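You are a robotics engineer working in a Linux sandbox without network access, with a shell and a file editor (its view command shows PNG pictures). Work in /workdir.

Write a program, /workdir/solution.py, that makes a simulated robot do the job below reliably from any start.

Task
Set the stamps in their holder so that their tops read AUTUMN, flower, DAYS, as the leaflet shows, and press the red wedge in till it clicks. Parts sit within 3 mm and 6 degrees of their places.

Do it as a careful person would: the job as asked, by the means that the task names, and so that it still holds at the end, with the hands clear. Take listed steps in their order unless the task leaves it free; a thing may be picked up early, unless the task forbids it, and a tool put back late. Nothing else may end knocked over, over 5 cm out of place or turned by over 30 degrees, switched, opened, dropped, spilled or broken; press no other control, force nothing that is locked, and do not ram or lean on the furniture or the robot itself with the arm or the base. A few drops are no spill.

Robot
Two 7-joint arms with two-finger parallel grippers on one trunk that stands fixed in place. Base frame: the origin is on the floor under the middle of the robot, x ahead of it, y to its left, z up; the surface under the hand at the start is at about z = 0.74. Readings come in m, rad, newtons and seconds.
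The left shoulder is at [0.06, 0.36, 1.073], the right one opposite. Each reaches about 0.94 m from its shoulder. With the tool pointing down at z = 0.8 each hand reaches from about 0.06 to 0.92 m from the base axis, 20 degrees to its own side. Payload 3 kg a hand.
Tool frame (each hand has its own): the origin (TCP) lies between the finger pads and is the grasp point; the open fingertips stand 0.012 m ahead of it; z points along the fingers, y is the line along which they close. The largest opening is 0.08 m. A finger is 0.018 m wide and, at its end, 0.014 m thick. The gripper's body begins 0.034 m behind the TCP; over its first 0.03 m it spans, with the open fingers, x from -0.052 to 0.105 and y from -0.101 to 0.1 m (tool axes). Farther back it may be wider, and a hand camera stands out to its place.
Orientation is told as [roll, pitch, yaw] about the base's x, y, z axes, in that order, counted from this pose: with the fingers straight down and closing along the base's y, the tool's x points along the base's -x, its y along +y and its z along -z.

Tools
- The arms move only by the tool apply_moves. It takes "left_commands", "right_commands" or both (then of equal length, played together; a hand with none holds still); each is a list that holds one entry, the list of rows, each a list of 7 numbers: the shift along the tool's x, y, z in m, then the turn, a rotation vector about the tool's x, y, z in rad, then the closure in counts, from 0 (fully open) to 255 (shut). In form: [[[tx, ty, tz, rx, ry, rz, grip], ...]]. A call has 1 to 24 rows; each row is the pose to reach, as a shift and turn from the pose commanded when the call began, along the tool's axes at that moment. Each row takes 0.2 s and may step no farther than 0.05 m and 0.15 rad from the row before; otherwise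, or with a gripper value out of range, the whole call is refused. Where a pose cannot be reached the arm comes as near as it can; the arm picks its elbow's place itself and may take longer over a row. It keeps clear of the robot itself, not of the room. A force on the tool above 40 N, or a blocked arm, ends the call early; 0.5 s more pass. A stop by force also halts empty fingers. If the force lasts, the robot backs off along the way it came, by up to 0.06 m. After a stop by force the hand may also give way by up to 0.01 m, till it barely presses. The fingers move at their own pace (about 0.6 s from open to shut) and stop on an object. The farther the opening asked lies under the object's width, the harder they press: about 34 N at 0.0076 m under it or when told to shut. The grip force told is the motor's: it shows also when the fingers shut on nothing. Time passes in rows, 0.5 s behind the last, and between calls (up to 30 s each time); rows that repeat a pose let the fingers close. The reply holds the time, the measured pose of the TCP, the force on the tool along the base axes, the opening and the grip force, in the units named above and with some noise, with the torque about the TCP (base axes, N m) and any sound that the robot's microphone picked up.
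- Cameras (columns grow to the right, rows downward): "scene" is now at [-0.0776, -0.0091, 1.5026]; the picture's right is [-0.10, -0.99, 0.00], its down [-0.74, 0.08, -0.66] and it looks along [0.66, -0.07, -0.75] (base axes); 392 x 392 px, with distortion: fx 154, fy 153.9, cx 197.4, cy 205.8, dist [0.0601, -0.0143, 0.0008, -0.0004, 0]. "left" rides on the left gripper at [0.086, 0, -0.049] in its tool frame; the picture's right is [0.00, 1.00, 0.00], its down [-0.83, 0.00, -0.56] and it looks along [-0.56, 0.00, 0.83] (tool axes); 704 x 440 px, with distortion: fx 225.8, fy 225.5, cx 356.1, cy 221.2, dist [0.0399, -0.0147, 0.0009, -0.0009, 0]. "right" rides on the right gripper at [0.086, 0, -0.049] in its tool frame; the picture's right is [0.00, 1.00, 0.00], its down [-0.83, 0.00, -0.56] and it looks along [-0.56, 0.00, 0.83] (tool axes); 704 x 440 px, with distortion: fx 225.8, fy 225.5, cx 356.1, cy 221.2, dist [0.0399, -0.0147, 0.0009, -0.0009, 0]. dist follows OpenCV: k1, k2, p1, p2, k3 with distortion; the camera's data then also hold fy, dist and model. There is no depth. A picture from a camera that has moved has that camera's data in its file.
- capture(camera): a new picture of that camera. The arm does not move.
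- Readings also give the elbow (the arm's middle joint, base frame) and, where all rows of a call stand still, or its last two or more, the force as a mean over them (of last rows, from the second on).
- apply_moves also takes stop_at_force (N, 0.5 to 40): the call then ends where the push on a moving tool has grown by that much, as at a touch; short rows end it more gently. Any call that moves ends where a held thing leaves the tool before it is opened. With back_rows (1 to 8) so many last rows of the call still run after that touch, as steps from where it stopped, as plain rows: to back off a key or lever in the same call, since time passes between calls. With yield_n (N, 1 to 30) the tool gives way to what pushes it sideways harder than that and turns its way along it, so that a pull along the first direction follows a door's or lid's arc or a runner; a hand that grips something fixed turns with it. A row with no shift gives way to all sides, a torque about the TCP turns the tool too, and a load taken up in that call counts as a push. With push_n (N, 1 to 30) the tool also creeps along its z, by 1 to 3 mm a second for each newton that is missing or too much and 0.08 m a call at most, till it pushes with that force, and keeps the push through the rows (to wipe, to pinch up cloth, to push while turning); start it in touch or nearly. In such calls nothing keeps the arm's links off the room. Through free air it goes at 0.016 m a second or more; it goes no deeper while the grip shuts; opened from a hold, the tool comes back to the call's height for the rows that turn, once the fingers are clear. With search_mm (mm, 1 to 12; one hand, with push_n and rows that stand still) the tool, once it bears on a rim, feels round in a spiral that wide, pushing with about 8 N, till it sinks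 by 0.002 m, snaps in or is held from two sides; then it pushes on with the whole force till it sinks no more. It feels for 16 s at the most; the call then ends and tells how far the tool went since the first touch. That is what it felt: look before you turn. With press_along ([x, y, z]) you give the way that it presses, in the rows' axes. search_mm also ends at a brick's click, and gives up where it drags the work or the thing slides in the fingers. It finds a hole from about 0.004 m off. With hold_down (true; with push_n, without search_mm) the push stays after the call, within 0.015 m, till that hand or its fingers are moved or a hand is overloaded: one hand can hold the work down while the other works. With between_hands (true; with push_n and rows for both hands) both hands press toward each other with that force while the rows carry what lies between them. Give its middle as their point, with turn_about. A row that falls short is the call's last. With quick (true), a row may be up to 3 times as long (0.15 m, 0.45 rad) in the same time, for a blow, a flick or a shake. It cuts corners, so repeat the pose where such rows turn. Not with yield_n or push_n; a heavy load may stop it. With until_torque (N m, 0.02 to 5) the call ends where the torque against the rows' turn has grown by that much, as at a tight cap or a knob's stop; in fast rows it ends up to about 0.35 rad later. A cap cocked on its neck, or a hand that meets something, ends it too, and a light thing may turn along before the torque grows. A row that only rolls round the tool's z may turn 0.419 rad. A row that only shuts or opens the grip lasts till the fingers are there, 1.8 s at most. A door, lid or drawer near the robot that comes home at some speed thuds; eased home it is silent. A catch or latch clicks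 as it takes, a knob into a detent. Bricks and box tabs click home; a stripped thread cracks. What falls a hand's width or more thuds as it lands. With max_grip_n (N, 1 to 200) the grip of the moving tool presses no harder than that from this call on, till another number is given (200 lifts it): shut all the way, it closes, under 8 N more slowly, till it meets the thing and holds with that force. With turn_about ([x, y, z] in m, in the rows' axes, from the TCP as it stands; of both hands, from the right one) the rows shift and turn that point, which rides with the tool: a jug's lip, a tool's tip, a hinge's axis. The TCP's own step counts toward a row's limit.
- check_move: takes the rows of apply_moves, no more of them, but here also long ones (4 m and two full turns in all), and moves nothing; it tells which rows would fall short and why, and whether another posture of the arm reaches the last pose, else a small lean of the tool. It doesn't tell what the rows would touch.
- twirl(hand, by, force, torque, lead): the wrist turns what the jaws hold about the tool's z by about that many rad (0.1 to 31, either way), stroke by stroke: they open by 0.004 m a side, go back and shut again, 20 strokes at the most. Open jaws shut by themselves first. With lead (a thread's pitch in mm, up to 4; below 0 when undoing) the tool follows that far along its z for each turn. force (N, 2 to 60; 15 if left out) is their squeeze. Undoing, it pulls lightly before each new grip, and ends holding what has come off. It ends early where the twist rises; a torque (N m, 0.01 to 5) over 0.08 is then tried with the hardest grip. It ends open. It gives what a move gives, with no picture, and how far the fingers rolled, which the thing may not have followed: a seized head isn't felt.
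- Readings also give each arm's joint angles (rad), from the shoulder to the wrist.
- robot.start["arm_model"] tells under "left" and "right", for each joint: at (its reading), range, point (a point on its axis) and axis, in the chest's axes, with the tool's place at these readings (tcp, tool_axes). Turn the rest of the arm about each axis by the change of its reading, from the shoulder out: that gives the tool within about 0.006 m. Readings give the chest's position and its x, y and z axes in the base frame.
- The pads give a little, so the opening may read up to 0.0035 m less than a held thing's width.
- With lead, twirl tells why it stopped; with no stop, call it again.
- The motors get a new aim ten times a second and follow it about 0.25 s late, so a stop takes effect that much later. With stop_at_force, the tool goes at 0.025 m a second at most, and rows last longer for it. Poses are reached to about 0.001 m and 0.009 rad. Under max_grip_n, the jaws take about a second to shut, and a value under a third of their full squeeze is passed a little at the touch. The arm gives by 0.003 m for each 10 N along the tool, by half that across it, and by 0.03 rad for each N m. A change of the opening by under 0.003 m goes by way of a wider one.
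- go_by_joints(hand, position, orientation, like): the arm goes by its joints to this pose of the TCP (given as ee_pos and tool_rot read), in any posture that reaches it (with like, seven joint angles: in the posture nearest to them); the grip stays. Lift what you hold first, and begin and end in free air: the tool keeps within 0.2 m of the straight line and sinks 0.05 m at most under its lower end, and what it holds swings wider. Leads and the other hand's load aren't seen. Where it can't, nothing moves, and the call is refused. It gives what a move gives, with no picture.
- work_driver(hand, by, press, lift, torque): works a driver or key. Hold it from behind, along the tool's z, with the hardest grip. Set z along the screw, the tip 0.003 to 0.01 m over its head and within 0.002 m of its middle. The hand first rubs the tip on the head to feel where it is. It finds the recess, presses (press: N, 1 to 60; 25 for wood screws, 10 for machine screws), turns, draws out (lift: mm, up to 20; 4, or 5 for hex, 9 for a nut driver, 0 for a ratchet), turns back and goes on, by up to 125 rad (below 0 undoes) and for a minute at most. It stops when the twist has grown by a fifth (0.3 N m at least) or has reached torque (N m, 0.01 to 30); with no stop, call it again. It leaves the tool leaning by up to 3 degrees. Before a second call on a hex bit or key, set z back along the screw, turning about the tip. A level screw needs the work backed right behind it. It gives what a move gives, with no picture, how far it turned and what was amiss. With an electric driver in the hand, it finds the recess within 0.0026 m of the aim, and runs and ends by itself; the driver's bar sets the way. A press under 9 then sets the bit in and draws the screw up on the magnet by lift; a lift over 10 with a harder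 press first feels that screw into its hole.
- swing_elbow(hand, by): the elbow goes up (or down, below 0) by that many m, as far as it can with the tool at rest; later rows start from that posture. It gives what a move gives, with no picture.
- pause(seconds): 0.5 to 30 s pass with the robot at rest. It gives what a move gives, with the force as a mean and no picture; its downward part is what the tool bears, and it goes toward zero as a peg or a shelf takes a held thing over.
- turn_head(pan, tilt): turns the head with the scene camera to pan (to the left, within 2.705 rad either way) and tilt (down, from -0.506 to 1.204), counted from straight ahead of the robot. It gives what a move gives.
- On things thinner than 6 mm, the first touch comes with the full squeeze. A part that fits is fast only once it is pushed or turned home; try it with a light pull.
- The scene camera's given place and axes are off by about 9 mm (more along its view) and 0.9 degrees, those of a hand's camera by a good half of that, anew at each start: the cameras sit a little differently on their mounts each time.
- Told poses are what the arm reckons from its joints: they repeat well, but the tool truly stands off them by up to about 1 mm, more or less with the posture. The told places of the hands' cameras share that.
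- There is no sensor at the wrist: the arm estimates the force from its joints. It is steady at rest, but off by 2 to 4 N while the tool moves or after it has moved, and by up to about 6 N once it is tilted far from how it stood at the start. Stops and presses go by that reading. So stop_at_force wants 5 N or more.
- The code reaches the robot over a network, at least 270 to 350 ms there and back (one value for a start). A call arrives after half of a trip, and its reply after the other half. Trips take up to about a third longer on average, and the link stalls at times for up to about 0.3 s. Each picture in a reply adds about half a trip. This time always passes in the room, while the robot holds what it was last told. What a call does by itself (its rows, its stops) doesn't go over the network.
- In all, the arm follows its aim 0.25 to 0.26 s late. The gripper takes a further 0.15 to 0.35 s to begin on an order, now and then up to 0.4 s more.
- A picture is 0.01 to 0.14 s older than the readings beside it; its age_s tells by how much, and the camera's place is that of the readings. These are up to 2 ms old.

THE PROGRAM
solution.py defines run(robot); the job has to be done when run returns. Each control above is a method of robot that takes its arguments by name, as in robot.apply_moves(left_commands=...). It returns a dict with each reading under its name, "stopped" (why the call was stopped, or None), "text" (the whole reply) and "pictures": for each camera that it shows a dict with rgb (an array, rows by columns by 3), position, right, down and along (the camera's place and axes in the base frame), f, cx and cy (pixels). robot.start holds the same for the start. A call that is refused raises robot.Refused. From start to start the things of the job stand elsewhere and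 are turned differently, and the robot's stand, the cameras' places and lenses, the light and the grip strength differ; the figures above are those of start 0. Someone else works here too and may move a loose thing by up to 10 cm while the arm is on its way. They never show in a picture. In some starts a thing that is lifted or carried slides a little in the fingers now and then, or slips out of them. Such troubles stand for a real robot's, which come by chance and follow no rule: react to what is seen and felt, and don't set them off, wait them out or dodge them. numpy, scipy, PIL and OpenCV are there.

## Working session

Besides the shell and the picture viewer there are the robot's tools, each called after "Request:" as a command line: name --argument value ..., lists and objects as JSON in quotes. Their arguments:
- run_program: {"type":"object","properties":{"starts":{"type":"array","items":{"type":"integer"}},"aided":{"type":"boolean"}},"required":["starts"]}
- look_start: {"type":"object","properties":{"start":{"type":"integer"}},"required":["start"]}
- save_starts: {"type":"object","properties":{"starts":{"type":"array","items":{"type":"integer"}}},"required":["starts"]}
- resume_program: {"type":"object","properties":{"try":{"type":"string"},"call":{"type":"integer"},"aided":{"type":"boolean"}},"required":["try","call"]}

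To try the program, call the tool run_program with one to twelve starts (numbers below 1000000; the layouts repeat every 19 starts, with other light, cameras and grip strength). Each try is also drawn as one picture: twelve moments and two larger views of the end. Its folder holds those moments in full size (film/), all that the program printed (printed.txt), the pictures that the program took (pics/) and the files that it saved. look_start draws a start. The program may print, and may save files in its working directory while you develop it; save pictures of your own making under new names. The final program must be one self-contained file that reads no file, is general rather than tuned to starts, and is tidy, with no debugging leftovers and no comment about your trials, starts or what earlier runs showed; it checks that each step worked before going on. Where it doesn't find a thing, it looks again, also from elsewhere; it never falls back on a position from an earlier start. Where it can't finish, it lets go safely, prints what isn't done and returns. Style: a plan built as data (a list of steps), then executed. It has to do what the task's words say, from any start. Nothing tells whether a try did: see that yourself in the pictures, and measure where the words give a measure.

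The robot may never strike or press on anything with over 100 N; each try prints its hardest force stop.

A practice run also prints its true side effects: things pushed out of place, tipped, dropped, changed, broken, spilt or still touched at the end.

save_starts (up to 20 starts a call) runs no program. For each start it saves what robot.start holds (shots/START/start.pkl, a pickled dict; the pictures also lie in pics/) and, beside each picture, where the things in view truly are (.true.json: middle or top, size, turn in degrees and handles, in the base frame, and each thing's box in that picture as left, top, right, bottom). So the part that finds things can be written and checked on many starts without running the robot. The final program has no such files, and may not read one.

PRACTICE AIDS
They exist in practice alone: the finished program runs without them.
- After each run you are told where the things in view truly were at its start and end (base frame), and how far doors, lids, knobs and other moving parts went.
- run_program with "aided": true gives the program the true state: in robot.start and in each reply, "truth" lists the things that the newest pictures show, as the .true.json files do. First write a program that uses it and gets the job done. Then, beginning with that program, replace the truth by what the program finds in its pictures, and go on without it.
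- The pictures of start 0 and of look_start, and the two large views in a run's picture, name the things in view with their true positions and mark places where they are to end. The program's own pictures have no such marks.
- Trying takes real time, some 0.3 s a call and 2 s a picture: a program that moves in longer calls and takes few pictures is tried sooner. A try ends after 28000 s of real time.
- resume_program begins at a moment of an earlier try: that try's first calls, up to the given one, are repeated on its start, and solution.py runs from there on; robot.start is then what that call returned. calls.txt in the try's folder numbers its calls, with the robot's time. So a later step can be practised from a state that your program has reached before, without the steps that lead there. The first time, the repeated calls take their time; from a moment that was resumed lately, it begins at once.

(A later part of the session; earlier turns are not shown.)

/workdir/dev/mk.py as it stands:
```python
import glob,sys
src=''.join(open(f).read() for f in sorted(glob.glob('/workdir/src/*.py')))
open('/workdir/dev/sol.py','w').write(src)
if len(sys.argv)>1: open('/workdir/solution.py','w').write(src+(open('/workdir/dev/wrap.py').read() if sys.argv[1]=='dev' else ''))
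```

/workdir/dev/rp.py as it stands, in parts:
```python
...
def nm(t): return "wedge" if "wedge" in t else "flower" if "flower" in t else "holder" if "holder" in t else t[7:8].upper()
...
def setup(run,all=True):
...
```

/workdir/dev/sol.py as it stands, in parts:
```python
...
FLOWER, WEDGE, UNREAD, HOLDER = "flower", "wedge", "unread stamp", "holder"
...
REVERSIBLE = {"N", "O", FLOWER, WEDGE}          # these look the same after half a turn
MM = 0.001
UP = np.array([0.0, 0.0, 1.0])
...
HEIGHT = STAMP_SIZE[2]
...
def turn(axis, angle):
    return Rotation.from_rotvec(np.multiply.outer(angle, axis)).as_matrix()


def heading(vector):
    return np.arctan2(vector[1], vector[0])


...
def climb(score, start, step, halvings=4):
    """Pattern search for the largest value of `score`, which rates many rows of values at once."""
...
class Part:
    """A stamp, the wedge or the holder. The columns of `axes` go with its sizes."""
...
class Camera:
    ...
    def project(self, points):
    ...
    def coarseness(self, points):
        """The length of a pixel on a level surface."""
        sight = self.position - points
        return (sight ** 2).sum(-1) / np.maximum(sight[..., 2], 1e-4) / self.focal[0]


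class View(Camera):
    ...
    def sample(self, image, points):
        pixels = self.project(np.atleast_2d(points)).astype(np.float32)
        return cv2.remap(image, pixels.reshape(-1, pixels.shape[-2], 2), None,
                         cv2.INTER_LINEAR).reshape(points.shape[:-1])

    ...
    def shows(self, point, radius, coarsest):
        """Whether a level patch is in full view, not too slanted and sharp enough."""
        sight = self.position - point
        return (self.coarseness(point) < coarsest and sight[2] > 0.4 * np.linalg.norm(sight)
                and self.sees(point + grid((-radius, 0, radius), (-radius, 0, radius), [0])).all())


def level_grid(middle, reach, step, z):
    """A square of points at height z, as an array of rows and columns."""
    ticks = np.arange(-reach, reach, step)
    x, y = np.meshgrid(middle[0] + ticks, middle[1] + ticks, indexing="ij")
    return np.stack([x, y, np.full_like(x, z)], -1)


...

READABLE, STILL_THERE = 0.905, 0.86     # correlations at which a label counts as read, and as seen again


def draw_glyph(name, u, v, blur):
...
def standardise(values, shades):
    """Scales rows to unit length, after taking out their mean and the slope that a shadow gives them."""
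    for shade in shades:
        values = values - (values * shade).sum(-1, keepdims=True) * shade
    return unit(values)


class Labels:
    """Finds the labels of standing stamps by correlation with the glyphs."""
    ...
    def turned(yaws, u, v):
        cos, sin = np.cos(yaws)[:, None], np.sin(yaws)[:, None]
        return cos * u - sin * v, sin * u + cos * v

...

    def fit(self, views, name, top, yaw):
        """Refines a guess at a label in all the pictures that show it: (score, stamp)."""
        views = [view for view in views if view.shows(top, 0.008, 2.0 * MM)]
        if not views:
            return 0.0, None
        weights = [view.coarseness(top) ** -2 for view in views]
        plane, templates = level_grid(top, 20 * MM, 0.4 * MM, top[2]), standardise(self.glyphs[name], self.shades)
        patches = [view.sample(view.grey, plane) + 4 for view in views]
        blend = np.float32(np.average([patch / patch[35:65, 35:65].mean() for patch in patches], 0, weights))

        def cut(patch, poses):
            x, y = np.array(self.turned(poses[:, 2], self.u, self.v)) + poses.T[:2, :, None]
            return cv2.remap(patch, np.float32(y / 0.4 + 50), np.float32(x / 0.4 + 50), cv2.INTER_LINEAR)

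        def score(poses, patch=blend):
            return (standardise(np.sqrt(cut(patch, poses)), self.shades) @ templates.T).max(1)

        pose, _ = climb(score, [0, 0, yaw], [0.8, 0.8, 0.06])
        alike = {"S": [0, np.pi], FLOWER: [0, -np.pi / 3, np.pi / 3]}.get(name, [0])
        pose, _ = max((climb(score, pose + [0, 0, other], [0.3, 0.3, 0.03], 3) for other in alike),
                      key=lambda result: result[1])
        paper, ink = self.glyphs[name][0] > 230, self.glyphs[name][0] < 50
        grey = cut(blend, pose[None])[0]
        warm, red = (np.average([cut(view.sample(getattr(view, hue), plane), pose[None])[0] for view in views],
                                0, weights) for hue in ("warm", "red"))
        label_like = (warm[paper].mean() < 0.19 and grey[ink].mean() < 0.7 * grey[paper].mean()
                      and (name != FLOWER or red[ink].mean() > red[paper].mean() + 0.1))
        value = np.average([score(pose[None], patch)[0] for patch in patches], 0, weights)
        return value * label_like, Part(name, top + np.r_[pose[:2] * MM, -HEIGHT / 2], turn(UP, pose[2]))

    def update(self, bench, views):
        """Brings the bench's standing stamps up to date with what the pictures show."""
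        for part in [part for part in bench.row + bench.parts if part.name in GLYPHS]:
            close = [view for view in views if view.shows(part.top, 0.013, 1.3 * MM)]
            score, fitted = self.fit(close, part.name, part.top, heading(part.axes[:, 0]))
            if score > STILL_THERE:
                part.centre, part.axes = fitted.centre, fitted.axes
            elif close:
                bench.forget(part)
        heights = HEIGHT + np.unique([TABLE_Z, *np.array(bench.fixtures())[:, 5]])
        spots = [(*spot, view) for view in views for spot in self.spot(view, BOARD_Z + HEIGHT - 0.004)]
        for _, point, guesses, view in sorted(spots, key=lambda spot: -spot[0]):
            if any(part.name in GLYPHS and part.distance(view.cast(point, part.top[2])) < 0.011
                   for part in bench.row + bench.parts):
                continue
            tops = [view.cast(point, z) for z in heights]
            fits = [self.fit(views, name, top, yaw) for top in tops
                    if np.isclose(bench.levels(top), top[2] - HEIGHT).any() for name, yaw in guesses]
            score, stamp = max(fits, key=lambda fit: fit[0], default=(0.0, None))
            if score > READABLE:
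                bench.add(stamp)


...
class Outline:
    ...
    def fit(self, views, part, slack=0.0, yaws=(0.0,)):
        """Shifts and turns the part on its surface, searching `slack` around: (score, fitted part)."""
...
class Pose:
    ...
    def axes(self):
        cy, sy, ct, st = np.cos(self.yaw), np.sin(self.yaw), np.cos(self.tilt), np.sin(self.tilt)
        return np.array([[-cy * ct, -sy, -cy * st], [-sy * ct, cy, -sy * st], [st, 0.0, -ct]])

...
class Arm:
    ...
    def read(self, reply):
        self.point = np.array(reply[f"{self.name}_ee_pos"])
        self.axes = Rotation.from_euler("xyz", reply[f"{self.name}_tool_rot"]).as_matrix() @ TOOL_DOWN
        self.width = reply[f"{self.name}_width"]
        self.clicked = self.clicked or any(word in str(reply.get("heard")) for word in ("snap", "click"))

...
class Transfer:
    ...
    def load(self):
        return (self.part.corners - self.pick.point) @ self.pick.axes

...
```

```bash
cd /workdir && cat > dev/y1.py <<'E'
import sys,glob,pickle,numpy as np
from scipy.spatial.transform import Rotation
rows=[]
for d in sorted(sum([glob.glob(f'runs/{r}_start*') for r in sys.argv[1:]],[])):
    rec=pickle.load(open(d+'/rec.pkl','rb')); hy=None
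    for n,(m,kw,rep) in enumerate(rec):
        for t in rep.get('truth') or []:
            if 'project board' in t['name']: hy=t['centre'][1]; hx=t['centre'][0]+.075
    for n,(m,kw,rep) in enumerate(rec):
        if m=='apply_moves' and 'stop_at_force' in kw:
            h='left' if 'left_commands' in kw else 'right'; R=kw[h+'_commands'][0]
            p=np.array(rep[h+'_ee_pos']); q=np.array(rec[n-1][2].get(h+'_ee_pos',[0,0,0]))
            if len(R)<=5 and abs(p[0]-hx)<.004 and p[1]-q[1]>-.002 and abs(p[2]-q[2])<.004 and rec[n-1][0]=='apply_moves':
                cap=[r for mm,k,r in rec[n:n+6] if mm=='capture']
                if not cap or not cap[0].get('truth'): continue
                S=sorted([(t['centre'][1],t) for t in cap[0]['truth'] if t['name'].startswith(('letter','flower')) and abs(t['centre'][0]-hx)<.004 and abs(t['centre'][2]-.78)<.002],key=lambda a:a[0])
                if len(S)<2: continue
                y=S[0][0]; i=round((hy+.0974-y)/.018)
                tilt=np.degrees(rep[h+'_tool_rot'][1])*np.sign(rep[h+'_tool_rot'][2])
                after=np.array(rec[n+1][2][h+'_ee_pos'])
                rows.append((d[-7:],i,h[0],round(tilt),bool(rep['stopped']),round(rep[h+'_ft_force'][1],1),round((p[1]-q[1])*1e3,1),round((after[1]-p[1])*1e3,1),round((y-(hy+.0974-.018*i))*1e3,1),round((S[1][0]-y-.018)*1e3,1)))
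pickle.dump(rows,open('/tmp/slides.pkl','wb'))
import collections
G=collections.defaultdict(list)
for r in rows: G[(r[4],int(np.sign(round(r[3]/15))))].append(r)
for k,v in sorted(G.items()): a=np.array([r[5:] for r in v]); print(k,len(v),'mean',a.mean(0).round(1),'sd',a.std(0).round(1))
for r in rows:
    if r[8]<-2.2: print(r)
E
python3 dev/y1.py 012 013
```

```text
(False, -1) 13 mean [-4.   9.4  1.9 -0.6  0.7] sd [1.8 0.9 1.2 1.2 0.7]
(False, 0) 84 mean [-4.5  9.5  2.1 -1.3  1. ] sd [1.5 1.1 1.4 1.5 1. ]
(False, 1) 3 mean [-6.   9.6 -0.1 -0.4  1. ] sd [0.9 0.4 1.3 0.8 0.8]
(True, -1) 6 mean [-2.1  6.   2.3 -0.1  0.5] sd [1.  2.9 3.3 0.5 0.5]
(True, 0) 74 mean [-2.5  7.   0.8 -0.1  0.4] sd [1.  1.  0.4 0.9 0.7]
(True, 1) 5 mean [-2.6  6.8  0.8 -0.2  0.8] sd [0.3 1.1 0.1 0.7 0.7]
('start40', 6, 'l', 0, False, -6.0, np.float64(8.3), np.float64(3.7), -3.4, 2.0)
('start40', 9, 'l', 0, False, -2.8, np.float64(10.7), np.float64(2.3), -2.4, 2.0)
('start40', 10, 'l', 0, False, -1.9, np.float64(10.0), np.float64(2.0), -2.4, 1.0)
('start42', 8, 'l', 0, False, -5.6, np.float64(9.5), np.float64(3.3), -7.4, 4.0)
('start46', 10, 'r', 0, True, -3.4, np.float64(6.4), np.float64(1.0), -2.4, 2.0)
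('start47', 7, 'r', 0, False, -5.2, np.float64(9.0), np.float64(3.4), -2.4, 0.0)
('start47', 9, 'r', 0, False, -4.0, np.float64(9.6), np.float64(1.9), -2.4, 1.0)
('start47', 10, 'r', 0, False, -4.0, np.float64(11.2), np.float64(1.2), -2.4, 2.0)
('start62', 8, 'r', 0, False, -5.4, np.float64(8.4), np.float64(3.5), -2.4, 1.0)
('start62', 9, 'r', 0, False, -2.8, np.float64(11.4), np.float64(0.8), -2.4, 3.0)
('start62', 10, 'r', 0, False, -3.3, np.float64(10.3), np.float64(2.1), -2.4, 2.0)
('start57', 4, 'l', 0, False, -5.3, np.float64(8.8), np.float64(3.6), -3.4, 4.0)
('start58', 10, 'r', 0, False, -5.6, np.float64(8.9), np.float64(2.4), -3.4, 2.0)
('start60', 9, 'r', -10, False, -5.6, np.float64(9.1), np.float64(2.9), -3.4, 2.0)
('start63', 8, 'l', 0, False, -4.5, np.float64(10.1), np.float64(2.2), -3.4, 0.0)
('start63', 10, 'r', 0, False, -4.7, np.float64(10.6), np.float64(1.4), -2.4, 1.0)
('start64', 5, 'l', 0, False, -6.5, np.float64(8.9), np.float64(2.7), -2.4, 2.0)
('start64', 8, 'l', 0, False, -5.1, np.float64(9.3), np.float64(3.1), -5.4, 3.0)
('start64', 8, 'l', 0, False, -4.1, np.float64(10.7), np.float64(2.1), -3.4, 3.0)
('start64', 10, 'l', 0, False, -4.9, np.float64(10.5), np.float64(0.8), -3.4, 3.0)
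('start67', 10, 'l', 0, False, -5.8, np.float64(9.8), np.float64(2.4), -3.4, 2.0)
('start68', 8, 'l', 0, False, -5.1, np.float64(9.4), np.float64(2.7), -2.4, 1.0)
('start68', 10, 'l', 1, True, -4.1, np.float64(7.6), np.float64(2.1), -3.4, 2.0)
('start69', 9, 'l', 0, False, -5.8, np.float64(9.2), np.float64(3.1), -2.4, 3.0)
('start69', 10, 'l', 0, False, -3.4, np.float64(10.3), np.float64(0.8), -2.4, 2.0)
('start70', 8, 'l', 1, True, -2.1, np.float64(7.8), np.float64(1.0), -3.4, 3.0)
('start70', 9, 'l', 0, False, -2.0, np.float64(9.9), np.float64(1.6), -2.4, 2.0)
('start71', 9, 'l', 0, False, -6.6, np.float64(9.0), np.float64(4.0), -3.4, 0.0)
('start71', 10, 'r', -20, False, -3.9, np.float64(9.9), np.float64(1.9), -2.4, 2.0)
('start72', 9, 'r', 0, False, -6.2, np.float64(10.4), np.float64(1.9), -2.4, 2.0)
('start72', 10, 'r', 0, False, -3.5, np.float64(10.5), np.float64(1.9), -3.4, 3.0)
```

```bash
cd /workdir && cat start0/pics/000_left.json | head -c 600; echo; ls shots | head -30; python3 -c "
import json,glob
f=glob.glob('shots/*/pics/*scene*.true.json')[0]; d=json.load(open(f)); print(f)
for t in (d if isinstance(d,list) else d.get('things',d)):
    if 'letter' not in t['name'] or 'letter s' in t['name']: print(t)
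"
```

```text
{"position": [0.5417, 0.2548, 1.1494], "right": [-0.0003, 1.0, 0.0001], "down": [0.827, 0.0003, 0.5621], "along": [0.5621, 0.0002, -0.827], "f": 225.8, "cx": 356.1, "cy": 221.2, "fy": 225.5, "dist": [0.0399, -0.0147, 0.0009, -0.0009, 0], "model": "radial", "age_s": 0.027}
0
1
10
11
12
13
14
15
16
17
18
2
3
4
5
6
7
8
9
shots/3/pics/000_scene.true.json
{'name': 'letter s stamp', 'centre': [0.782, -0.257, 0.776], 'size': [0.018, 0.022, 0.036], 'yaw': -178.0, 'tilt': 0, 'foot_top_z': [0.758, 0.794], 'box': [220, 181, 225, 187]}
{'name': 'flower stamp', 'centre': [0.723, 0.045, 0.776], 'size': [0.018, 0.022, 0.036], 'yaw': -69.0, 'tilt': 0, 'foot_top_z': [0.758, 0.794], 'box': [170, 190, 175, 198]}
{'name': 'locking wedge', 'centre': [0.766, -0.306, 0.776], 'size': [0.012, 0.022, 0.036], 'yaw': -148.0, 'tilt': 0, 'foot_top_z': [0.758, 0.794], 'box': [229, 182, 234, 189]}
{'name': 'stamp project board', 'centre': [0.73, 0.03, 0.755], 'size': [0.69, 0.33, 0.031], 'yaw': -90.0, 'tilt': 0, 'foot_top_z': [0.74, 0.771], 'box': [105, 175, 241, 226]}
```

View /workdir/runs/013_start64/film.png

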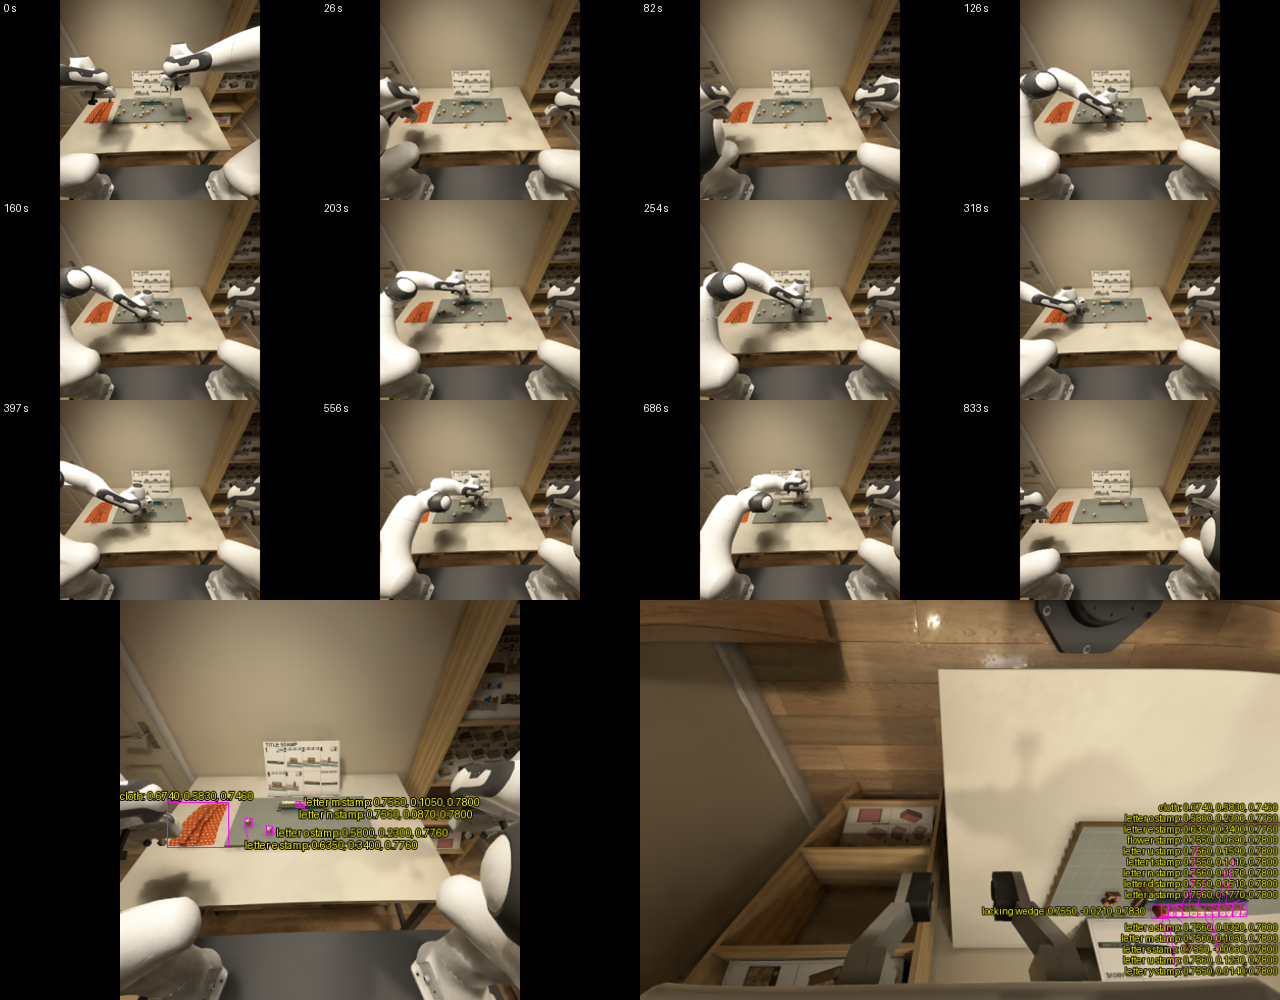

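```bash
cd /workdir && cat > dev/y2.py <<'E'
from rp import *
rec,P,bench,L=setup('013_start71')
print(bench.holder.centre)
top=np.array([.7045,.0448,.798])
for sel in ([-5],[-4],[-3],[-2],[-1],[-4,-3],[-4,-3,-2,-1]):
    V=[P[i]['view'] for i in sel]
    s,p=L.fit(V,'S',top,-np.pi/2)
    print(sel,round(s,3),p and (p.centre.round(4),np.degrees(heading(p.axes[:,0])).round()),[round(v.coarseness(top)*1e3,2) for v in V])
ims=[]
for i in (-5,-3):
    v=P[i]['view']; pl=level_grid(top,.03,.0002,top[2]); px=v.project(pl).astype(np.float32)
    ims.append(cv2.remap(np.ascontiguousarray(P[i]['pic']['rgb'][:,:,::-1]),px,None,cv2.INTER_LINEAR))
cv2.imwrite('/tmp/a.png',np.hstack(ims))
E
python3 dev/y2.py
```

```text
[0.706997   0.13042531 0.7685    ]
[-5] 0.958 (array([0.7044, 0.0448, 0.78  ]), np.float64(-88.0)) [np.float64(0.87)]
[-4] 0.0 None [np.float64(2.83)]
[-3] 0.95 (array([0.7044, 0.0437, 0.78  ]), np.float64(-88.0)) [np.float64(0.87)]
[-2] 0.951 (array([0.7044, 0.0451, 0.78  ]), np.float64(-89.0)) [np.float64(0.87)]
[-1] 0.951 (array([0.7044, 0.0451, 0.78  ]), np.float64(-88.0)) [np.float64(0.87)]
[-4, -3] 0.95 (array([0.7044, 0.0437, 0.78  ]), np.float64(-88.0)) [np.float64(2.83), np.float64(0.87)]
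[-4, -3, -2, -1] 0.846 (array([0.7044, 0.0447, 0.78  ]), np.float64(-89.0)) [np.float64(2.83), np.float64(0.87), np.float64(0.87), np.float64(0.87)]
```

```bash
cd /workdir && grep -vE "^    #[0-9]+ ([0-9]+s|pic)" runs/013_start57/log.txt | grep -v "^   [A-Za-z]" | awk '/CHECK [lr]/{c++; if(c%8!=1) next} {print}' | cut -c1-215 | sed -n 1,75p
```

```text
STOCK holder [755.7, -20.7, 768.5] yaw -90 up 1 [true holder err [0.7, -0.7, 0.5] yaw -90.0 tilt 0]
ADVANCE 0 A t=45
  choose A [779.1, 280.3, 776.0] yaw 69 up 1 [true M err [8.1, 38.3, 0.0] yaw 151.0 tilt 0] -> SLOT left pick [779.5, 281.2, 792.0] 69/0 put [755.4, 75.7, 796.0] -90/0 w0.022 cost 3.9
  choose A [779.8, 281.1, 776.0] yaw 69 up 1 [true A err [-0.2, 0.1, 0.0] yaw 69.0 tilt 0] -> SLOT left pick [780.2, 282.0, 792.0] 69/0 put [755.4, 75.7, 796.0] -90/0 w0.022 cost 3.3
  holder holder [755.8, -20.7, 768.5] yaw -90 up 1 [true holder err [0.8, -1.7, 0.5] yaw -90.0 tilt 0]
  seated 0: A [756.3, 75.8, 780.0] yaw -90 up 1 [true A err [0.3, -2.2, 0.0] yaw -90.0 tilt 0]
ADVANCE 1 U t=112
  MISHAP in choose there is no safe way to move the U
  MISHAP in advance there is no safe way to move the U
ADVANCE 1 U t=117
  choose U [785.6, -284.7, 776.0] yaw -60 up 1 [true U err [0.6, 1.3, 0.0] yaw -60.0 tilt 0] -> spot right pick [785.6, -284.7, 792.0] 30/0 put [539.0, -141.3, 792.0] 60/0 w0.018 cost 0.7
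  choose U [785.2, -284.8, 776.0] yaw -60 up 1 [true U err [0.2, 1.2, 0.0] yaw -60.0 tilt 0] -> spot right pick [785.2, -284.8, 792.0] 30/0 put [539.0, -141.3, 792.0] 60/0 w0.018 cost 0.2
ADVANCE 1 U t=142
  choose U [538.9, -142.0, 776.0] yaw -30 up 1 [true U err [-0.1, 1.0, 0.0] yaw -30.0 tilt 0] -> SLOT left pick [539.7, -142.5, 792.0] -30/0 put [755.6, 56.8, 796.0] -90/0 w0.022 cost 3.9
  choose U [540.1, -143.3, 776.0] yaw -30 up 1 [true U err [1.1, -0.3, 0.0] yaw -30.0 tilt 0] -> SLOT left pick [540.9, -143.8, 792.0] -30/0 put [755.6, 56.8, 796.0] -90/0 w0.022 cost 3.2
  holder holder [755.9, -20.7, 768.5] yaw -90 up 1 [true holder err [0.9, -1.7, 0.5] yaw -90.0 tilt 0]
  seated 1: U [756.0, 57.5, 780.0] yaw -90 up 1 [true U err [1.0, -2.5, 0.0] yaw -90.0 tilt 0]
ADVANCE 2 T t=176
  choose T [611.8, -89.1, 776.0] yaw -39 up 1 [true T err [-0.2, 0.9, 0.0] yaw -39.0 tilt 0] -> SLOT left pick [612.6, -89.7, 792.0] -39/0 put [755.7, 38.5, 796.0] -90/0 w0.022 cost 3.4
  choose T [613.3, -91.0, 776.0] yaw -39 up 1 [true T err [1.3, -1.0, 0.0] yaw -39.0 tilt 0] -> SLOT left pick [614.1, -91.6, 792.0] -39/0 put [755.7, 38.5, 796.0] -90/0 w0.022 cost 3.2
  holder holder [756.4, -20.7, 768.5] yaw -90 up 1 [true holder err [1.4, -1.7, 0.5] yaw -90.0 tilt 0]
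  seated 2: T [756.2, 39.6, 780.0] yaw -89 up 1 [true T err [0.2, -2.4, 0.0] yaw -90.0 tilt 0]
ADVANCE 3 U t=202
  inspected unread stamp -> None
ADVANCE 3 U t=223
  choose U [844.3, -42.3, 776.0] yaw 74 up 1 [true U err [0.3, 0.7, 0.0] yaw 74.0 tilt 0] -> spot right pick [844.3, -42.3, 792.0] 164/26 put [558.8, -81.2, 792.0] 60/26 w0.018 cost 2.5
  choose U [844.6, -42.4, 776.0] yaw 74 up 1 [true U err [0.6, 0.6, 0.0] yaw 74.0 tilt 0] -> spot right pick [844.6, -42.4, 792.0] 164/26 put [558.8, -81.2, 792.0] 60/26 w0.018 cost 2.5
ADVANCE 3 U t=248
  choose U [559.5, -81.5, 776.0] yaw -30 up 1 [true U err [-0.5, 0.5, 0.0] yaw -30.0 tilt 0] -> SLOT left pick [560.4, -82.0, 792.0] -30/0 put [756.3, 20.6, 796.0] -90/0 w0.022 cost 3.9
  choose U [560.8, -82.6, 776.0] yaw -30 up 1 [true U err [0.8, -0.6, 0.0] yaw -30.0 tilt 0] -> SLOT left pick [561.7, -83.1, 792.0] -30/0 put [756.3, 20.6, 796.0] -90/0 w0.022 cost 3.3
  holder holder [756.5, -20.7, 768.5] yaw -90 up 1 [true holder err [0.5, -1.7, 0.5] yaw -90.0 tilt 0]
  seated 3: U [756.5, 20.6, 780.0] yaw -89 up 1 [true U err [1.5, -2.4, 0.0] yaw -89.0 tilt 0]
ADVANCE 4 M t=280
  choose M [770.8, 241.8, 776.0] yaw 151 up 1 [true M err [-0.2, -0.2, 0.0] yaw 151.0 tilt 0] -> spot left pick [770.8, 241.8, 792.0] -119/0 put [558.8, -81.2, 792.0] -0/0 w0.018 cost 0.5
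  choose M [771.2, 239.1, 776.0] yaw 151 up 1 [true M err [0.2, -2.9, 0.0] yaw 151.0 tilt 0] -> spot left pick [771.2, 239.1, 792.0] -119/0 put [558.8, -81.2, 792.0] -30/0 w0.018 cost 0.2
ADVANCE 4 M t=304
  choose M [557.7, -80.6, 776.0] yaw -120 up 1 [true M err [1.7, -1.6, 0.0] yaw -120.0 tilt 0] -> SLOT left pick [557.2, -81.5, 792.0] -120/0 put [756.4, 1.7, 796.0] -90/0 w0.022 cost 3.8
  choose M [556.8, -82.2, 776.0] yaw -120 up 1 [true M err [0.8, -3.2, 0.0] yaw -120.0 tilt 0] -> SLOT left pick [556.3, -83.1, 792.0] -120/0 put [756.4, 1.7, 796.0] -90/0 w0.022 cost 3.7
  lost M [756.5, 3.0, 780.0] yaw -90 up 1 [true M err [1.5, 1.0, 0.0] yaw -90.0 tilt 0]
  holder holder [756.6, -20.7, 768.5] yaw -90 up 1 [true holder err [0.6, -1.7, 0.5] yaw -90.0 tilt 0]
ADVANCE 4 M t=331
  choose M [756.2, -0.4, 780.0] yaw -90 up 1 [true M err [1.2, -2.4, 0.0] yaw -90.0 tilt 0] -> SLOT left pick [756.2, -1.4, 796.0] -90/0 put [756.4, 1.7, 796.0] -90/0 w0.022 cost 6.2
  choose M [756.4, -0.7, 780.0] yaw -90 up 1 [true M err [1.4, -2.7, 0.0] yaw -90.0 tilt 0] -> SLOT left pick [756.4, -1.7, 796.0] -90/0 put [756.4, 1.7, 796.0] -90/0 w0.022 cost 6.1
  holder holder [756.5, -20.7, 768.5] yaw -90 up 1 [true holder err [0.5, -1.7, 0.5] yaw -90.0 tilt 0]
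  seated 4: M [756.6, 3.0, 780.0] yaw -90 up 1 [true M err [0.6, -2.0, 0.0] yaw -90.0 tilt 0]
ADVANCE 5 N t=354
  choose N [827.1, -111.1, 776.0] yaw 147 up 1 [true N err [1.1, 0.9, 0.0] yaw 147.0 tilt 0] -> SLOT right pick [824.7, -109.5, 792.0] -33/-10 put [756.5, -17.9, 796.0] 90/-10 w0.022 cost 6.2
  choose N [827.4, -110.9, 776.0] yaw 147 up 1 [true N err [1.4, 1.1, 0.0] yaw 147.0 tilt 0] -> SLOT right pick [824.9, -109.3, 792.0] -33/-10 put [756.5, -17.9, 796.0] 90/-10 w0.022 cost 5.6
  holder holder [755.8, -20.7, 768.5] yaw -90 up 1 [true holder err [-0.2, -1.7, 0.5] yaw -90.0 tilt 0]
  seated 5: N [755.4, -12.5, 780.0] yaw -92 up 1 [true N err [0.4, 0.5, 0.0] yaw -90.0 tilt 0]
ADVANCE 6 flower t=391
  inspected unread stamp -> unread stamp [467.7, -112.5, 749.0] yaw 162 up 0 [true D err [-0.3, 0.5, 0.0] yaw 81.0 tilt 90]
  choose unread stamp [467.7, -112.5, 749.0] yaw 162 up 0 [true D err [-0.3, 0.5, 0.0] yaw 81.0 tilt 90] -> spot right pick [467.7, -112.5, 755.0] -18/0 put [538.9, -111.3, 773.0] 30/0 w0.022 cost 3.8
  choose unread stamp [467.7, -112.5, 749.0] yaw 162 up 0 [true D err [-0.3, 0.5, 0.0] yaw 81.0 tilt 90] -> spot right pick [467.7, -112.5, 755.0] -18/0 put [538.9, -111.3, 773.0] 30/0 w0.022 cost 3.7
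ADVANCE 6 flower t=434
  lost A [564.9, 4.2, 776.0] yaw 123 up 1 [true A err [-0.1, -1.8, 0.0] yaw 122.0 tilt 0]
  inspected unread stamp -> unread stamp [538.9, -112.3, 767.0] yaw -148 up 0 [true D err [-0.1, -1.3, 0.0] yaw -151.0 tilt 90]
  choose unread stamp [538.9, -112.3, 767.0] yaw -148 up 0 [true D err [-0.1, -1.3, 0.0] yaw -151.0 tilt 90] -> spot left pick [527.9, -119.1, 775.8] -148/45 put [530.9, 4.3, 789.0] 30/-45 w0.022 cost 3.0
  choose unread stamp [538.9, -112.3, 767.0] yaw -148 up 0 [true D err [-0.1, -1.3, 0.0] yaw -151.0 tilt 90] -> spot left pick [527.9, -119.1, 775.8] -148/45 put [531.2, -115.7, 789.0] 30/-45 w0.022 cost 2.8
ADVANCE 6 flower t=486
  inspected unread stamp -> unread stamp [746.1, -388.9, 749.0] yaw 79 up 0 [true flower err [1.1, 0.1, 0.0] yaw 80.0 tilt 90]
  choose unread stamp [746.1, -388.9, 749.0] yaw 79 up 0 [true flower err [1.1, 0.1, 0.0] yaw 80.0 tilt 90] -> spot right pick [746.1, -388.9, 756.4] 79/10 put [538.4, 68.7, 774.4] 150/10 w0.022 cost 4.3
  choose unread stamp [746.1, -388.9, 749.0] yaw 79 up 0 [true flower err [1.1, 0.1, 0.0] yaw 80.0 tilt 90] -> spot right pick [746.1, -388.9, 755.0] 79/0 put [539.2, -231.3, 773.0] 90/0 w0.022 cost 4.3
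ADVANCE 6 flower t=537
  inspected unread stamp -> unread stamp [539.4, -231.7, 767.0] yaw 88 up 0 [true flower err [-0.6, -0.7, 0.0] yaw 88.0 tilt 90]
  choose unread stamp [539.4, -231.7, 767.0] yaw 88 up 0 [true flower err [-0.6, -0.7, 0.0] yaw 88.0 tilt 90] -> spot right pick [539.9, -218.7, 776.0] 88/35 put [532.7, 72.0, 791.7] -30/-45 w0.022 cost 4.3
  choose unread stamp [539.4, -231.7, 767.0] yaw 88 up 0 [true flower err [-0.6, -0.7, 0.0] yaw 88.0 tilt 90] -> spot right pick [539.9, -218.7, 776.0] 88/35 put [532.7, 72.0, 791.7] -30/-45 w0.022 cost 4.2
ADVANCE 6 flower t=583
  lost O [580.3, 130.5, 776.0] yaw 76 up 1 [true O err [0.3, 0.5, 0.0] yaw -104.0 tilt 0]
  lost A [565.2, 5.2, 776.0] yaw 123 up 1 [true A err [0.2, -0.8, 0.0] yaw 122.0 tilt 0]
  inspected unread stamp -> unread stamp [535.2, 69.5, 776.0] yaw -27 up -1 [true flower err [0.2, -1.5, 0.0] yaw 149.0 tilt 180]
  choose unread stamp [535.2, 69.5, 776.0] yaw -27 up -1 [true flower err [0.2, -1.5, 0.0] yaw 149.0 tilt 180] -> spot right pick [535.2, 69.5, 792.0] 153/-35 put [524.4, 136.7, 775.3] 150/55 w0.022 cost 2.7
    #328 CHECK right hand would fall short: row 7, 8, 9, 10, 11 (row 7: joint 1, 2 at its end (1 is at the shoulder); short by 0.003 m and 0.105 rad; another posture of the arm reaches the last pose)
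    #344 CHECK right hand would fall short: row 9, 10 (row 9: joint 1, 2 at its end (1 is at the shoulder); short by 0.003 m and 0.262 rad; another posture of the arm reaches the last pose)
  choose unread stamp [535.2, 69.5, 776.0] yaw -27 up -1 [true flower err [0.2, -1.5, 0.0] yaw 149.0 tilt 180] -> spot right pick [535.2, 69.5, 792.0] 153/0 put [538.4, 68.7, 792.0] 180/0 w0.022 cost 0.2
```

```bash
cd /workdir && grep -E "^ADV|lost|STOCK|inspected|^   (M|D|unread)" runs/013_start69/log.txt | cut -c1-130 | head -50; echo; grep -E "^ADV|lost|STOCK|inspected|^   (R|unread)" runs/013_start75/log.txt | cut -c1-130 | head -20; echo; grep -E "^   (U|unread)" runs/013_start57/log.txt | cut -c1-130;  grep -B3 -A3 "MISHAP in choose" runs/013_start57/log.txt | cut -c1-150
```

```text
STOCK holder [707.1, 80.4, 768.5] yaw -90 up 1 [true holder err [2.1, 0.4, 0.5] yaw -90.0 tilt 0]
   unread stamp [541.7, 88.2, 776.0] yaw 20 up 1 [true T err [0.7, 0.2, 0.0] yaw 17.0 tilt 0]
   unread stamp [758.5, 51.4, 776.0] yaw 78 up 1 [true D err [0.5, 1.4, 0.0] yaw 79.0 tilt 0]
   unread stamp [600.9, 49.0, 776.0] yaw 22 up 1 [true M err [-0.1, 1.0, 0.0] yaw 21.0 tilt 0]
   unread stamp [483.1, 188.6, 776.0] yaw 113 up 1 [true N err [1.1, 0.6, 0.0] yaw -68.0 tilt 0]
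ADVANCE 0 A t=45
ADVANCE 1 U t=106
ADVANCE 2 T t=132
  inspected unread stamp -> None
ADVANCE 2 T t=143
  lost M [601.9, 48.0, 776.0] yaw 20 up 1 [true M err [0.9, -0.0, 0.0] yaw 21.0 tilt 0]
STOCK holder [707.1, 80.4, 768.5] yaw -90 up 1 [true holder err [2.1, -0.6, 0.5] yaw -90.0 tilt 0]
   D [760.9, 50.5, 776.0] yaw 79 up 1 [true D err [2.9, 0.5, 0.0] yaw 79.0 tilt 0]
   unread stamp [542.5, 88.2, 776.0] yaw 19 up 1 [true T err [1.5, 0.2, 0.0] yaw 17.0 tilt 0]
   unread stamp [601.5, 48.6, 776.0] yaw 22 up 1 [true M err [0.5, 0.6, 0.0] yaw 21.0 tilt 0]
   unread stamp [697.1, -44.8, 768.6] yaw -93 up 0 [true R err [57.1, 25.2, -7.4] yaw -81.0 tilt 0]
  inspected unread stamp -> None
ADVANCE 2 T t=241
  inspected unread stamp -> None
ADVANCE 2 T t=253
  lost D [760.9, 50.5, 776.0] yaw 79 up 1 [true D err [2.9, 0.5, 0.0] yaw 79.0 tilt 0]
  inspected unread stamp -> None
ADVANCE 2 T t=264
  lost M [602.0, 47.7, 776.0] yaw 21 up 1 [true M err [1.0, -0.3, 0.0] yaw 21.0 tilt 0]
STOCK holder [707.1, 80.4, 768.5] yaw -90 up 1 [true holder err [2.1, -0.6, 0.5] yaw -90.0 tilt 0]
   unread stamp [542.3, 88.4, 776.0] yaw 19 up 1 [true T err [1.3, 0.4, 0.0] yaw 17.0 tilt 0]
   unread stamp [758.7, 51.6, 776.0] yaw 80 up 1 [true D err [0.7, 1.6, 0.0] yaw 79.0 tilt 0]
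   unread stamp [601.5, 48.6, 776.0] yaw 22 up 1 [true M err [0.5, 0.6, 0.0] yaw 21.0 tilt 0]
  inspected unread stamp -> unread stamp [754.3, 50.6, 767.0] yaw 176 up 0 [true D err [-3.7, 0.6, -9.0] yaw 79.0 tilt 0]
ADVANCE 2 T t=379
  inspected unread stamp -> None
ADVANCE 2 T t=390
STOCK holder [707.1, 80.4, 768.5] yaw -90 up 1 [true holder err [2.1, -0.6, 0.5] yaw -90.0 tilt 0]
   D [761.1, 51.4, 776.0] yaw 79 up 1 [true D err [3.1, 1.4, 0.0] yaw 79.0 tilt 0]
   unread stamp [542.1, 88.2, 776.0] yaw 19 up 1 [true T err [1.1, 0.2, 0.0] yaw 17.0 tilt 0]
   unread stamp [601.5, 48.6, 776.0] yaw 22 up 1 [true M err [0.5, 0.6, 0.0] yaw 21.0 tilt 0]
  inspected unread stamp -> None
ADVANCE 2 T t=491
STOCK holder [707.1, 80.4, 768.5] yaw -90 up 1 [true holder err [2.1, -0.6, 0.5] yaw -90.0 tilt 0]
   D [761.1, 51.4, 776.0] yaw 79 up 1 [true D err [3.1, 1.4, 0.0] yaw 79.0 tilt 0]
   unread stamp [542.1, 88.6, 776.0] yaw 19 up 1 [true T err [1.1, 0.6, 0.0] yaw 17.0 tilt 0]
   unread stamp [601.5, 48.6, 776.0] yaw 22 up 1 [true M err [0.5, 0.6, 0.0] yaw 21.0 tilt 0]
   unread stamp [694.1, -50.8, 777.0] yaw 2 up 0 [true R err [54.1, 19.2, 1.0] yaw -81.0 tilt 0]
  inspected unread stamp -> None
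ADVANCE 2 T t=589
  inspected unread stamp -> None
ADVANCE 2 T t=601
ADVANCE 3 U t=634
ADVANCE 3 U t=664
ADVANCE 4 M t=694

STOCK holder [805.0, 29.0, 768.5] yaw -90 up 1 [true holder err [-0.0, -1.0, 0.5] yaw -90.0 tilt 0]
   R [739.5, -120.7, 776.0] yaw -81 up 1 [true R err [-0.5, -0.7, 0.0] yaw -81.0 tilt 0]
   unread stamp [688.4, -384.1, 749.0] yaw 143 up 0 [true flower err [0.4, -2.1, 0.0] yaw 134.0 tilt 90]
   unread stamp [806.0, -59.3, 771.8] yaw 178 up 0 [true R err [66.0, 60.7, -4.2] yaw -81.0 tilt 0]
   unread stamp [793.4, -103.1, 777.0] yaw 2 up 0 [true R err [53.4, 16.9, 1.0] yaw -81.0 tilt 0]
ADVANCE 0 A t=48
ADVANCE 1 U t=117
ADVANCE 2 T t=147
ADVANCE 3 U t=176
ADVANCE 3 U t=210
ADVANCE 4 M t=245
ADVANCE 5 N t=273
ADVANCE 6 flower t=301
  lost R [739.0, -120.0, 776.0] yaw -80 up 1 [true R err [-1.0, 0.0, 0.0] yaw -81.0 tilt 0]
  inspected unread stamp -> None
ADVANCE 6 flower t=320
  inspected unread stamp -> None
ADVANCE 6 flower t=333
STOCK holder [803.8, 29.0, 768.5] yaw -90 up 1 [true holder err [-0.2, -2.0, 0.5] yaw -90.0 tilt 0]
   R [739.7, -120.6, 776.0] yaw -81 up 1 [true R err [-0.3, -0.6, 0.0] yaw -81.0 tilt 0]

   U [863.9, -37.8, 758.0] yaw 74 up 1 [true U err [19.9, 5.2, -18.0] yaw 74.0 tilt 0]
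   U [785.6, -284.7, 776.0] yaw -60 up 1 [true U err [0.6, 1.3, 0.0] yaw -60.0 tilt 0]
   unread stamp [467.7, -112.5, 749.0] yaw 162 up 0 [true D err [-0.3, 0.5, 0.0] yaw 81.0 tilt 90]
   unread stamp [745.3, -389.3, 749.0] yaw 82 up 0 [true flower err [0.3, -0.3, 0.0] yaw 80.0 tilt 90]
   unread stamp [843.5, -42.7, 776.0] yaw 77 up 1 [true U err [-0.5, 0.3, 0.0] yaw 74.0 tilt 0]
   unread stamp [564.7, 6.9, 776.0] yaw 124 up 1 [true A err [-0.3, 0.9, 0.0] yaw 122.0 tilt 0]
  seated 0: A [756.3, 75.8, 780.0] yaw -90 up 1 [true A err [0.3, -2.2, 0.0] yaw -90.0 tilt 0]
ADVANCE 1 U t=112
    #49 117s l n17 p[348.9, 497.2, 1001.5] r[-0.0, -0.0, 0.0] f[-0.9, -0.4, -0.7] w31.4 q4,7=2.8,0.222 
  MISHAP in choose there is no safe way to move the U
  MISHAP in advance there is no safe way to move the U
ADVANCE 1 U t=117
  choose U [785.6, -284.7, 776.0] yaw -60 up 1 [true U err [0.6, 1.3, 0.0] yaw -60.0 tilt 0] -> spot right pick [785.6, -284.7, 792.0] 30/0 put [539.0
```

```bash
cd /workdir && cat > dev/y3.py <<'E'
from rp import *
run=sys.argv[1]
rec,P,bench,L=setup(run)
T={}
for p in P[:14]:
    for t in p['truth'] or []:
        if t['name'].startswith(('letter','flower')) and t['tilt']==0: T.setdefault((nm(t['name']),tuple(np.round(t['centre'],3))),t)
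for (name,c),t in T.items():
    top=np.array(t['centre'])+[0,0,.018]; yaw=np.radians(t['yaw'])
    out=[]
    for p in P[:len(bench.views)]:
        s,f=L.fit([p['view']],name,top,yaw)
        if f: out.append(f"{p['hand'][0]}{s:.2f}({(f.top-top)[0]*1e3:.1f},{(f.top-top)[1]*1e3:.1f})")
    print(name[:2],f"ALL {L.fit(bench.views,name,top,yaw)[0]:.3f}",' '.join(out))
E
python3 dev/y3.py 013_start69 | cut -c1-200
```

```text
A ALL 0.973 l0.98(1.5,0.8) l0.98(1.5,0.9) l0.97(1.7,1.0)
A ALL 0.959 l0.96(1.2,0.8) l0.97(1.4,1.4)
D ALL 0.867 l0.96(1.5,0.4) r0.97(-0.1,0.9)
M ALL 0.873 l0.99(1.4,0.5) r0.99(-0.4,1.1) r0.98(-0.2,1.1) r0.97(-0.3,1.5) r0.98(-0.6,1.3)
N ALL 0.851 l0.97(1.5,0.4) l0.98(1.4,0.6) l0.97(1.8,1.1) l0.97(2.6,1.2) r0.98(-0.9,1.0)
S ALL 0.912 l0.96(1.6,0.5) r0.98(0.3,1.0)
T ALL 0.675 l0.97(1.9,0.6) r0.98(-0.7,1.6)
U ALL 0.973 r0.98(0.8,0.6) r0.99(0.0,0.9)
U ALL 0.925 l0.99(1.8,0.0) r0.99(0.2,1.1) r0.98(-0.3,1.1) r0.96(-0.1,0.7) r0.96(-0.4,0.9)
Y ALL 0.963 r0.98(-0.5,0.9) r0.97(-0.8,0.5) r0.98(-0.7,1.3)
fl ALL 0.911 l0.99(1.6,0.9) l0.99(1.9,0.6) l0.98(1.7,-0.1) r0.98(-0.4,0.9)
E ALL 0.964 l0.97(1.4,0.7) l0.99(1.2,1.1) l0.96(1.5,1.1)
O ALL 0.950 l0.97(1.5,0.6) l0.96(1.4,0.6) l0.96(1.5,0.8) l0.95(1.9,0.8)
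R ALL 0.966 r0.99(-0.2,1.1) r0.99(-0.7,1.3) r0.99(-0.6,0.6) r0.99(-0.7,1.2)
```

```bash
cd /workdir && cp dev/sol.py dev/sol_old.py && python3 - <<'E'
import re
s=open('src/b_vision.py').read()
a=s.index('    def fit(self, views, name, top, yaw):'); b=s.index('    def update(self, bench, views):')
new='''    def cut(self, patch, poses):
        """The label's samples from a patch round it, for each pose: two shifts in millimetres and a yaw."""
        x, y = np.array(self.turned(poses[:, 2], self.u, self.v)) + poses.T[:2, :, None]
        return cv2.remap(patch, np.float32(y / 0.4 + 50), np.float32(x / 0.4 + 50), cv2.INTER_LINEAR)

    def match(self, view, name, top, yaws):
        """Fits a glyph in one picture, from each of these yaws: rows of two shifts, a yaw and a score."""
        plane, glyph = level_grid(top, 20 * MM, 0.4 * MM, top[2]), self.glyphs[name]
        templates, patch = standardise(glyph, self.shades), np.sqrt(view.sample(view.grey, plane) + 4)

        def score(poses):
            return (standardise(self.cut(patch, poses), self.shades) @ templates.T).max(1)

        fits = np.array([np.hstack(climb(score, [0, 0, yaw], [0.8, 0.8, 0.06])) for yaw in yaws])
        grey, warm, red = (self.cut(view.sample(image, plane), fits[:1])[0] for image in (view.grey, view.warm, view.red))
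        paper, ink = glyph[0] > 230, glyph[0] < 50
        label_like = (warm[paper].mean() < 0.19 and grey[ink].mean() < 0.7 * grey[paper].mean()
                      and (name != FLOWER or red[ink].mean() > red[paper].mean() + 0.1))
        return fits - [0, 0, 0, 0.15 * (not label_like)]

    def fit(self, views, name, top, yaw):
        """Refines a guess at a label in the sharpest pictures that show it: (score, stamp)."""
        views = [view for view in views if view.shows(top, 0.008, 2.0 * MM)]
        views = sorted(views, key=lambda view: view.coarseness(top))[:4]
        if not views:
            return 0.0, None
        yaws = yaw + np.array({"S": [0, np.pi], FLOWER: [0, -np.pi / 3, np.pi / 3]}.get(name, [0]))
        fits = np.array([self.match(view, name, top, yaws) for view in views])
        weights = [view.coarseness(top) ** -2 for view in views]
        means = np.average(fits, 0, weights)
        means[:, 3] -= DISCORD * np.average(np.linalg.norm((fits - means)[..., :2], axis=-1), 0, weights)
        x, y, yaw, score = means[np.argmax(means[:, 3])]
        return score, Part(name, top + [x * MM, y * MM, -HEIGHT / 2], turn(UP, yaw))

'''
s=s[:a]+new+s[b:]
s=s.replace('''and as seen again
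''','''and as seen again
DISCORD = 0.012                         # what it loses for each millimetre by which the pictures disagree
''')
open('src/b_vision.py','w').write(s)
E
python3 dev/mk.py; cat > dev/y4.py <<'E'
# survey reading + false losses, over recorded runs
import sys,time
import rp
from rp import *
import importlib
if sys.argv[1]=='old':
    import sol_old; Labels.fit=sol_old.Labels.fit
tot=Counter()
for run in sys.argv[2:]:
    run=run.split('/')[-1]
    rec,P,bench,L=setup(run,all=False)
    T={}
    for p in [{'truth':rec[0][2]['truth']}]+P:
        for t in p['truth'] or []:
            if t['name'].startswith(('letter','flower')) and t['tilt']==0: T[tuple(np.round(t['centre'],2))]=t
    t0=time.process_time(); L.update(bench,bench.views); dt=time.process_time()-t0
    miss=[];false=[];lo=1;hi=0
    for t in T.values():
        if not any(p.name==nm(t['name']) and np.linalg.norm(p.centre-t['centre'])<.004 and (abs(np.cos(heading(p.axes[:,0])-np.radians(t['yaw']))) if p.name in REVERSIBLE else np.cos(heading(p.axes[:,0])-np.radians(t['yaw'])))>.995 for p in bench.parts): miss.append(nm(t['name']))
        s=L.fit(bench.views,nm(t['name']),np.array(t['centre'])+[0,0,.018],np.radians(t['yaw']))[0]; lo=min(lo,s or 1)
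    for p in bench.parts:
        if not any(p.name==nm(t['name']) and np.linalg.norm(p.centre-t['centre'])<.004 for t in T.values()): false.append((p.name,p.centre.round(3).tolist()))
    print(run,'miss',miss,'false',false,f'lo {lo:.3f} cpu {dt:.1f}',flush=True)
E
(python3 dev/y4.py old runs/013_start* > /tmp/o.txt &  python3 dev/y4.py new runs/013_start* > /tmp/n.txt; wait); cat /tmp/o.txt; echo; cat /tmp/n.txt
```

```text
013_start57 miss ['A', 'U'] false [('U', [0.864, -0.038, 0.758])] lo 0.865 cpu 4.3
013_start58 miss [] false [] lo 0.929 cpu 4.6
013_start60 miss [] false [] lo 0.910 cpu 3.6
013_start63 miss ['A', 'N', 'U'] false [] lo 0.839 cpu 4.0
013_start64 miss [] false [] lo 0.958 cpu 4.5
013_start67 miss [] false [] lo 0.945 cpu 3.5
013_start68 miss ['N', 'U'] false [] lo 0.822 cpu 4.6
013_start69 miss ['D', 'M', 'N', 'T'] false [] lo 0.675 cpu 5.8
013_start70 miss [] false [] lo 0.912 cpu 4.8
013_start71 miss [] false [] lo 0.916 cpu 4.1
013_start72 miss ['D', 'N', 'T', 'Y'] false [] lo 0.872 cpu 4.7
013_start75 miss [] false [] lo 0.922 cpu 4.0

013_start57 miss [] false [] lo 0.954 cpu 7.1
013_start58 miss [] false [] lo 0.936 cpu 7.9
013_start60 miss [] false [] lo 0.959 cpu 6.6
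013_start63 miss [] false [] lo 0.967 cpu 7.0
013_start64 miss [] false [] lo 0.962 cpu 6.8
013_start67 miss [] false [] lo 0.965 cpu 6.8
013_start68 miss [] false [] lo 0.948 cpu 8.1
013_start69 miss ['T'] false [] lo 0.955 cpu 8.5
013_start70 miss [] false [] lo 0.954 cpu 6.7
013_start71 miss [] false [] lo 0.965 cpu 9.2
013_start72 miss [] false [] lo 0.905 cpu 9.5
013_start75 miss [] false [] lo 0.964 cpu 6.4
```

```bash
cd /workdir && python3 dev/y3.py 013_start69 | grep "^T" | cut -c1-200; python3 dev/y3.py 013_start72 | cut -c1-150; (python3 dev/y4.py new runs/011_start* > /tmp/o.txt &  python3 dev/y4.py new runs/012_start* runs/010_start* > /tmp/n.txt; wait); cat /tmp/o.txt /tmp/n.txt | grep -v "miss \[\] false \[\] lo 0.9[4-9]"; cat /tmp/o.txt /tmp/n.txt | wc -l
```

```text
T ALL 0.956 l0.97(1.9,0.6) r0.98(-0.8,1.6)
A ALL 0.982 l0.98(0.4,-0.6) l0.99(0.1,-0.7) l0.98(0.2,-0.7) l0.98(0.0,-0.6)
A ALL 0.973 l0.98(0.1,-1.0) l0.98(-0.4,-0.7) l0.98(0.2,-0.8) l0.98(0.2,-0.6) r0.98(-0.2,0.6)
D ALL 0.973 l0.99(0.5,-0.6) l0.98(0.3,-0.3) r0.98(0.8,0.6) r0.97(0.1,0.9) r0.93(0.9,0.9) r0.98(0.6,1.0)
M ALL 0.984 l0.98(0.4,-0.9) l0.98(0.0,-0.8) l0.99(0.3,-0.8)
N ALL 0.968 l0.98(0.1,-0.9) r0.97(0.2,0.8) r0.97(0.8,0.5) r0.98(0.7,0.6)
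S ALL 0.905 r0.91(0.0,0.8)
T ALL 0.981 l0.99(-0.2,-1.0) r0.99(0.0,0.5)
U ALL 0.982 l0.98(0.3,-0.6) l0.98(0.0,-0.6) l0.98(0.2,-0.6)
U ALL 0.979 r0.98(0.3,0.5) r0.98(0.1,0.8) r0.98(0.5,0.9) r0.97(0.6,0.7)
Y ALL 0.973 l0.98(-0.1,-0.9) r0.98(0.1,0.5)
fl ALL 0.980 r0.98(0.5,0.5) r0.98(0.9,1.0)
E ALL 0.983 l0.98(-0.1,-0.9) l0.99(0.3,-0.9) l0.98(-0.4,-0.6) l0.99(-0.2,-1.1)
O ALL 0.967 l0.97(0.1,-0.9) l0.97(0.4,-0.9) l0.96(0.1,-0.8)
R ALL 0.981 l0.99(0.5,-0.8) r0.98(0.7,0.7) r0.99(0.6,0.6) r0.35(-0.1,-0.7) r0.98(0.5,0.9) r0.99(0.4,0.5)
011_start42 miss ['Y'] false [('Y', [0.589, -0.316, 0.758])] lo 0.949 cpu 5.7
011_start50 miss ['T'] false [] lo 0.956 cpu 9.1
011_start55 miss ['A'] false [] lo 0.966 cpu 7.9
011_start62 miss [] false [] lo 0.918 cpu 6.1
012_start42 miss ['Y'] false [('Y', [0.589, -0.316, 0.758])] lo 0.949 cpu 6.2
012_start55 miss ['A'] false [] lo 0.966 cpu 8.2
010_start23 miss ['U'] false [] lo 0.963 cpu 5.4
010_start27 miss ['T'] false [] lo 0.960 cpu 8.3
26
```

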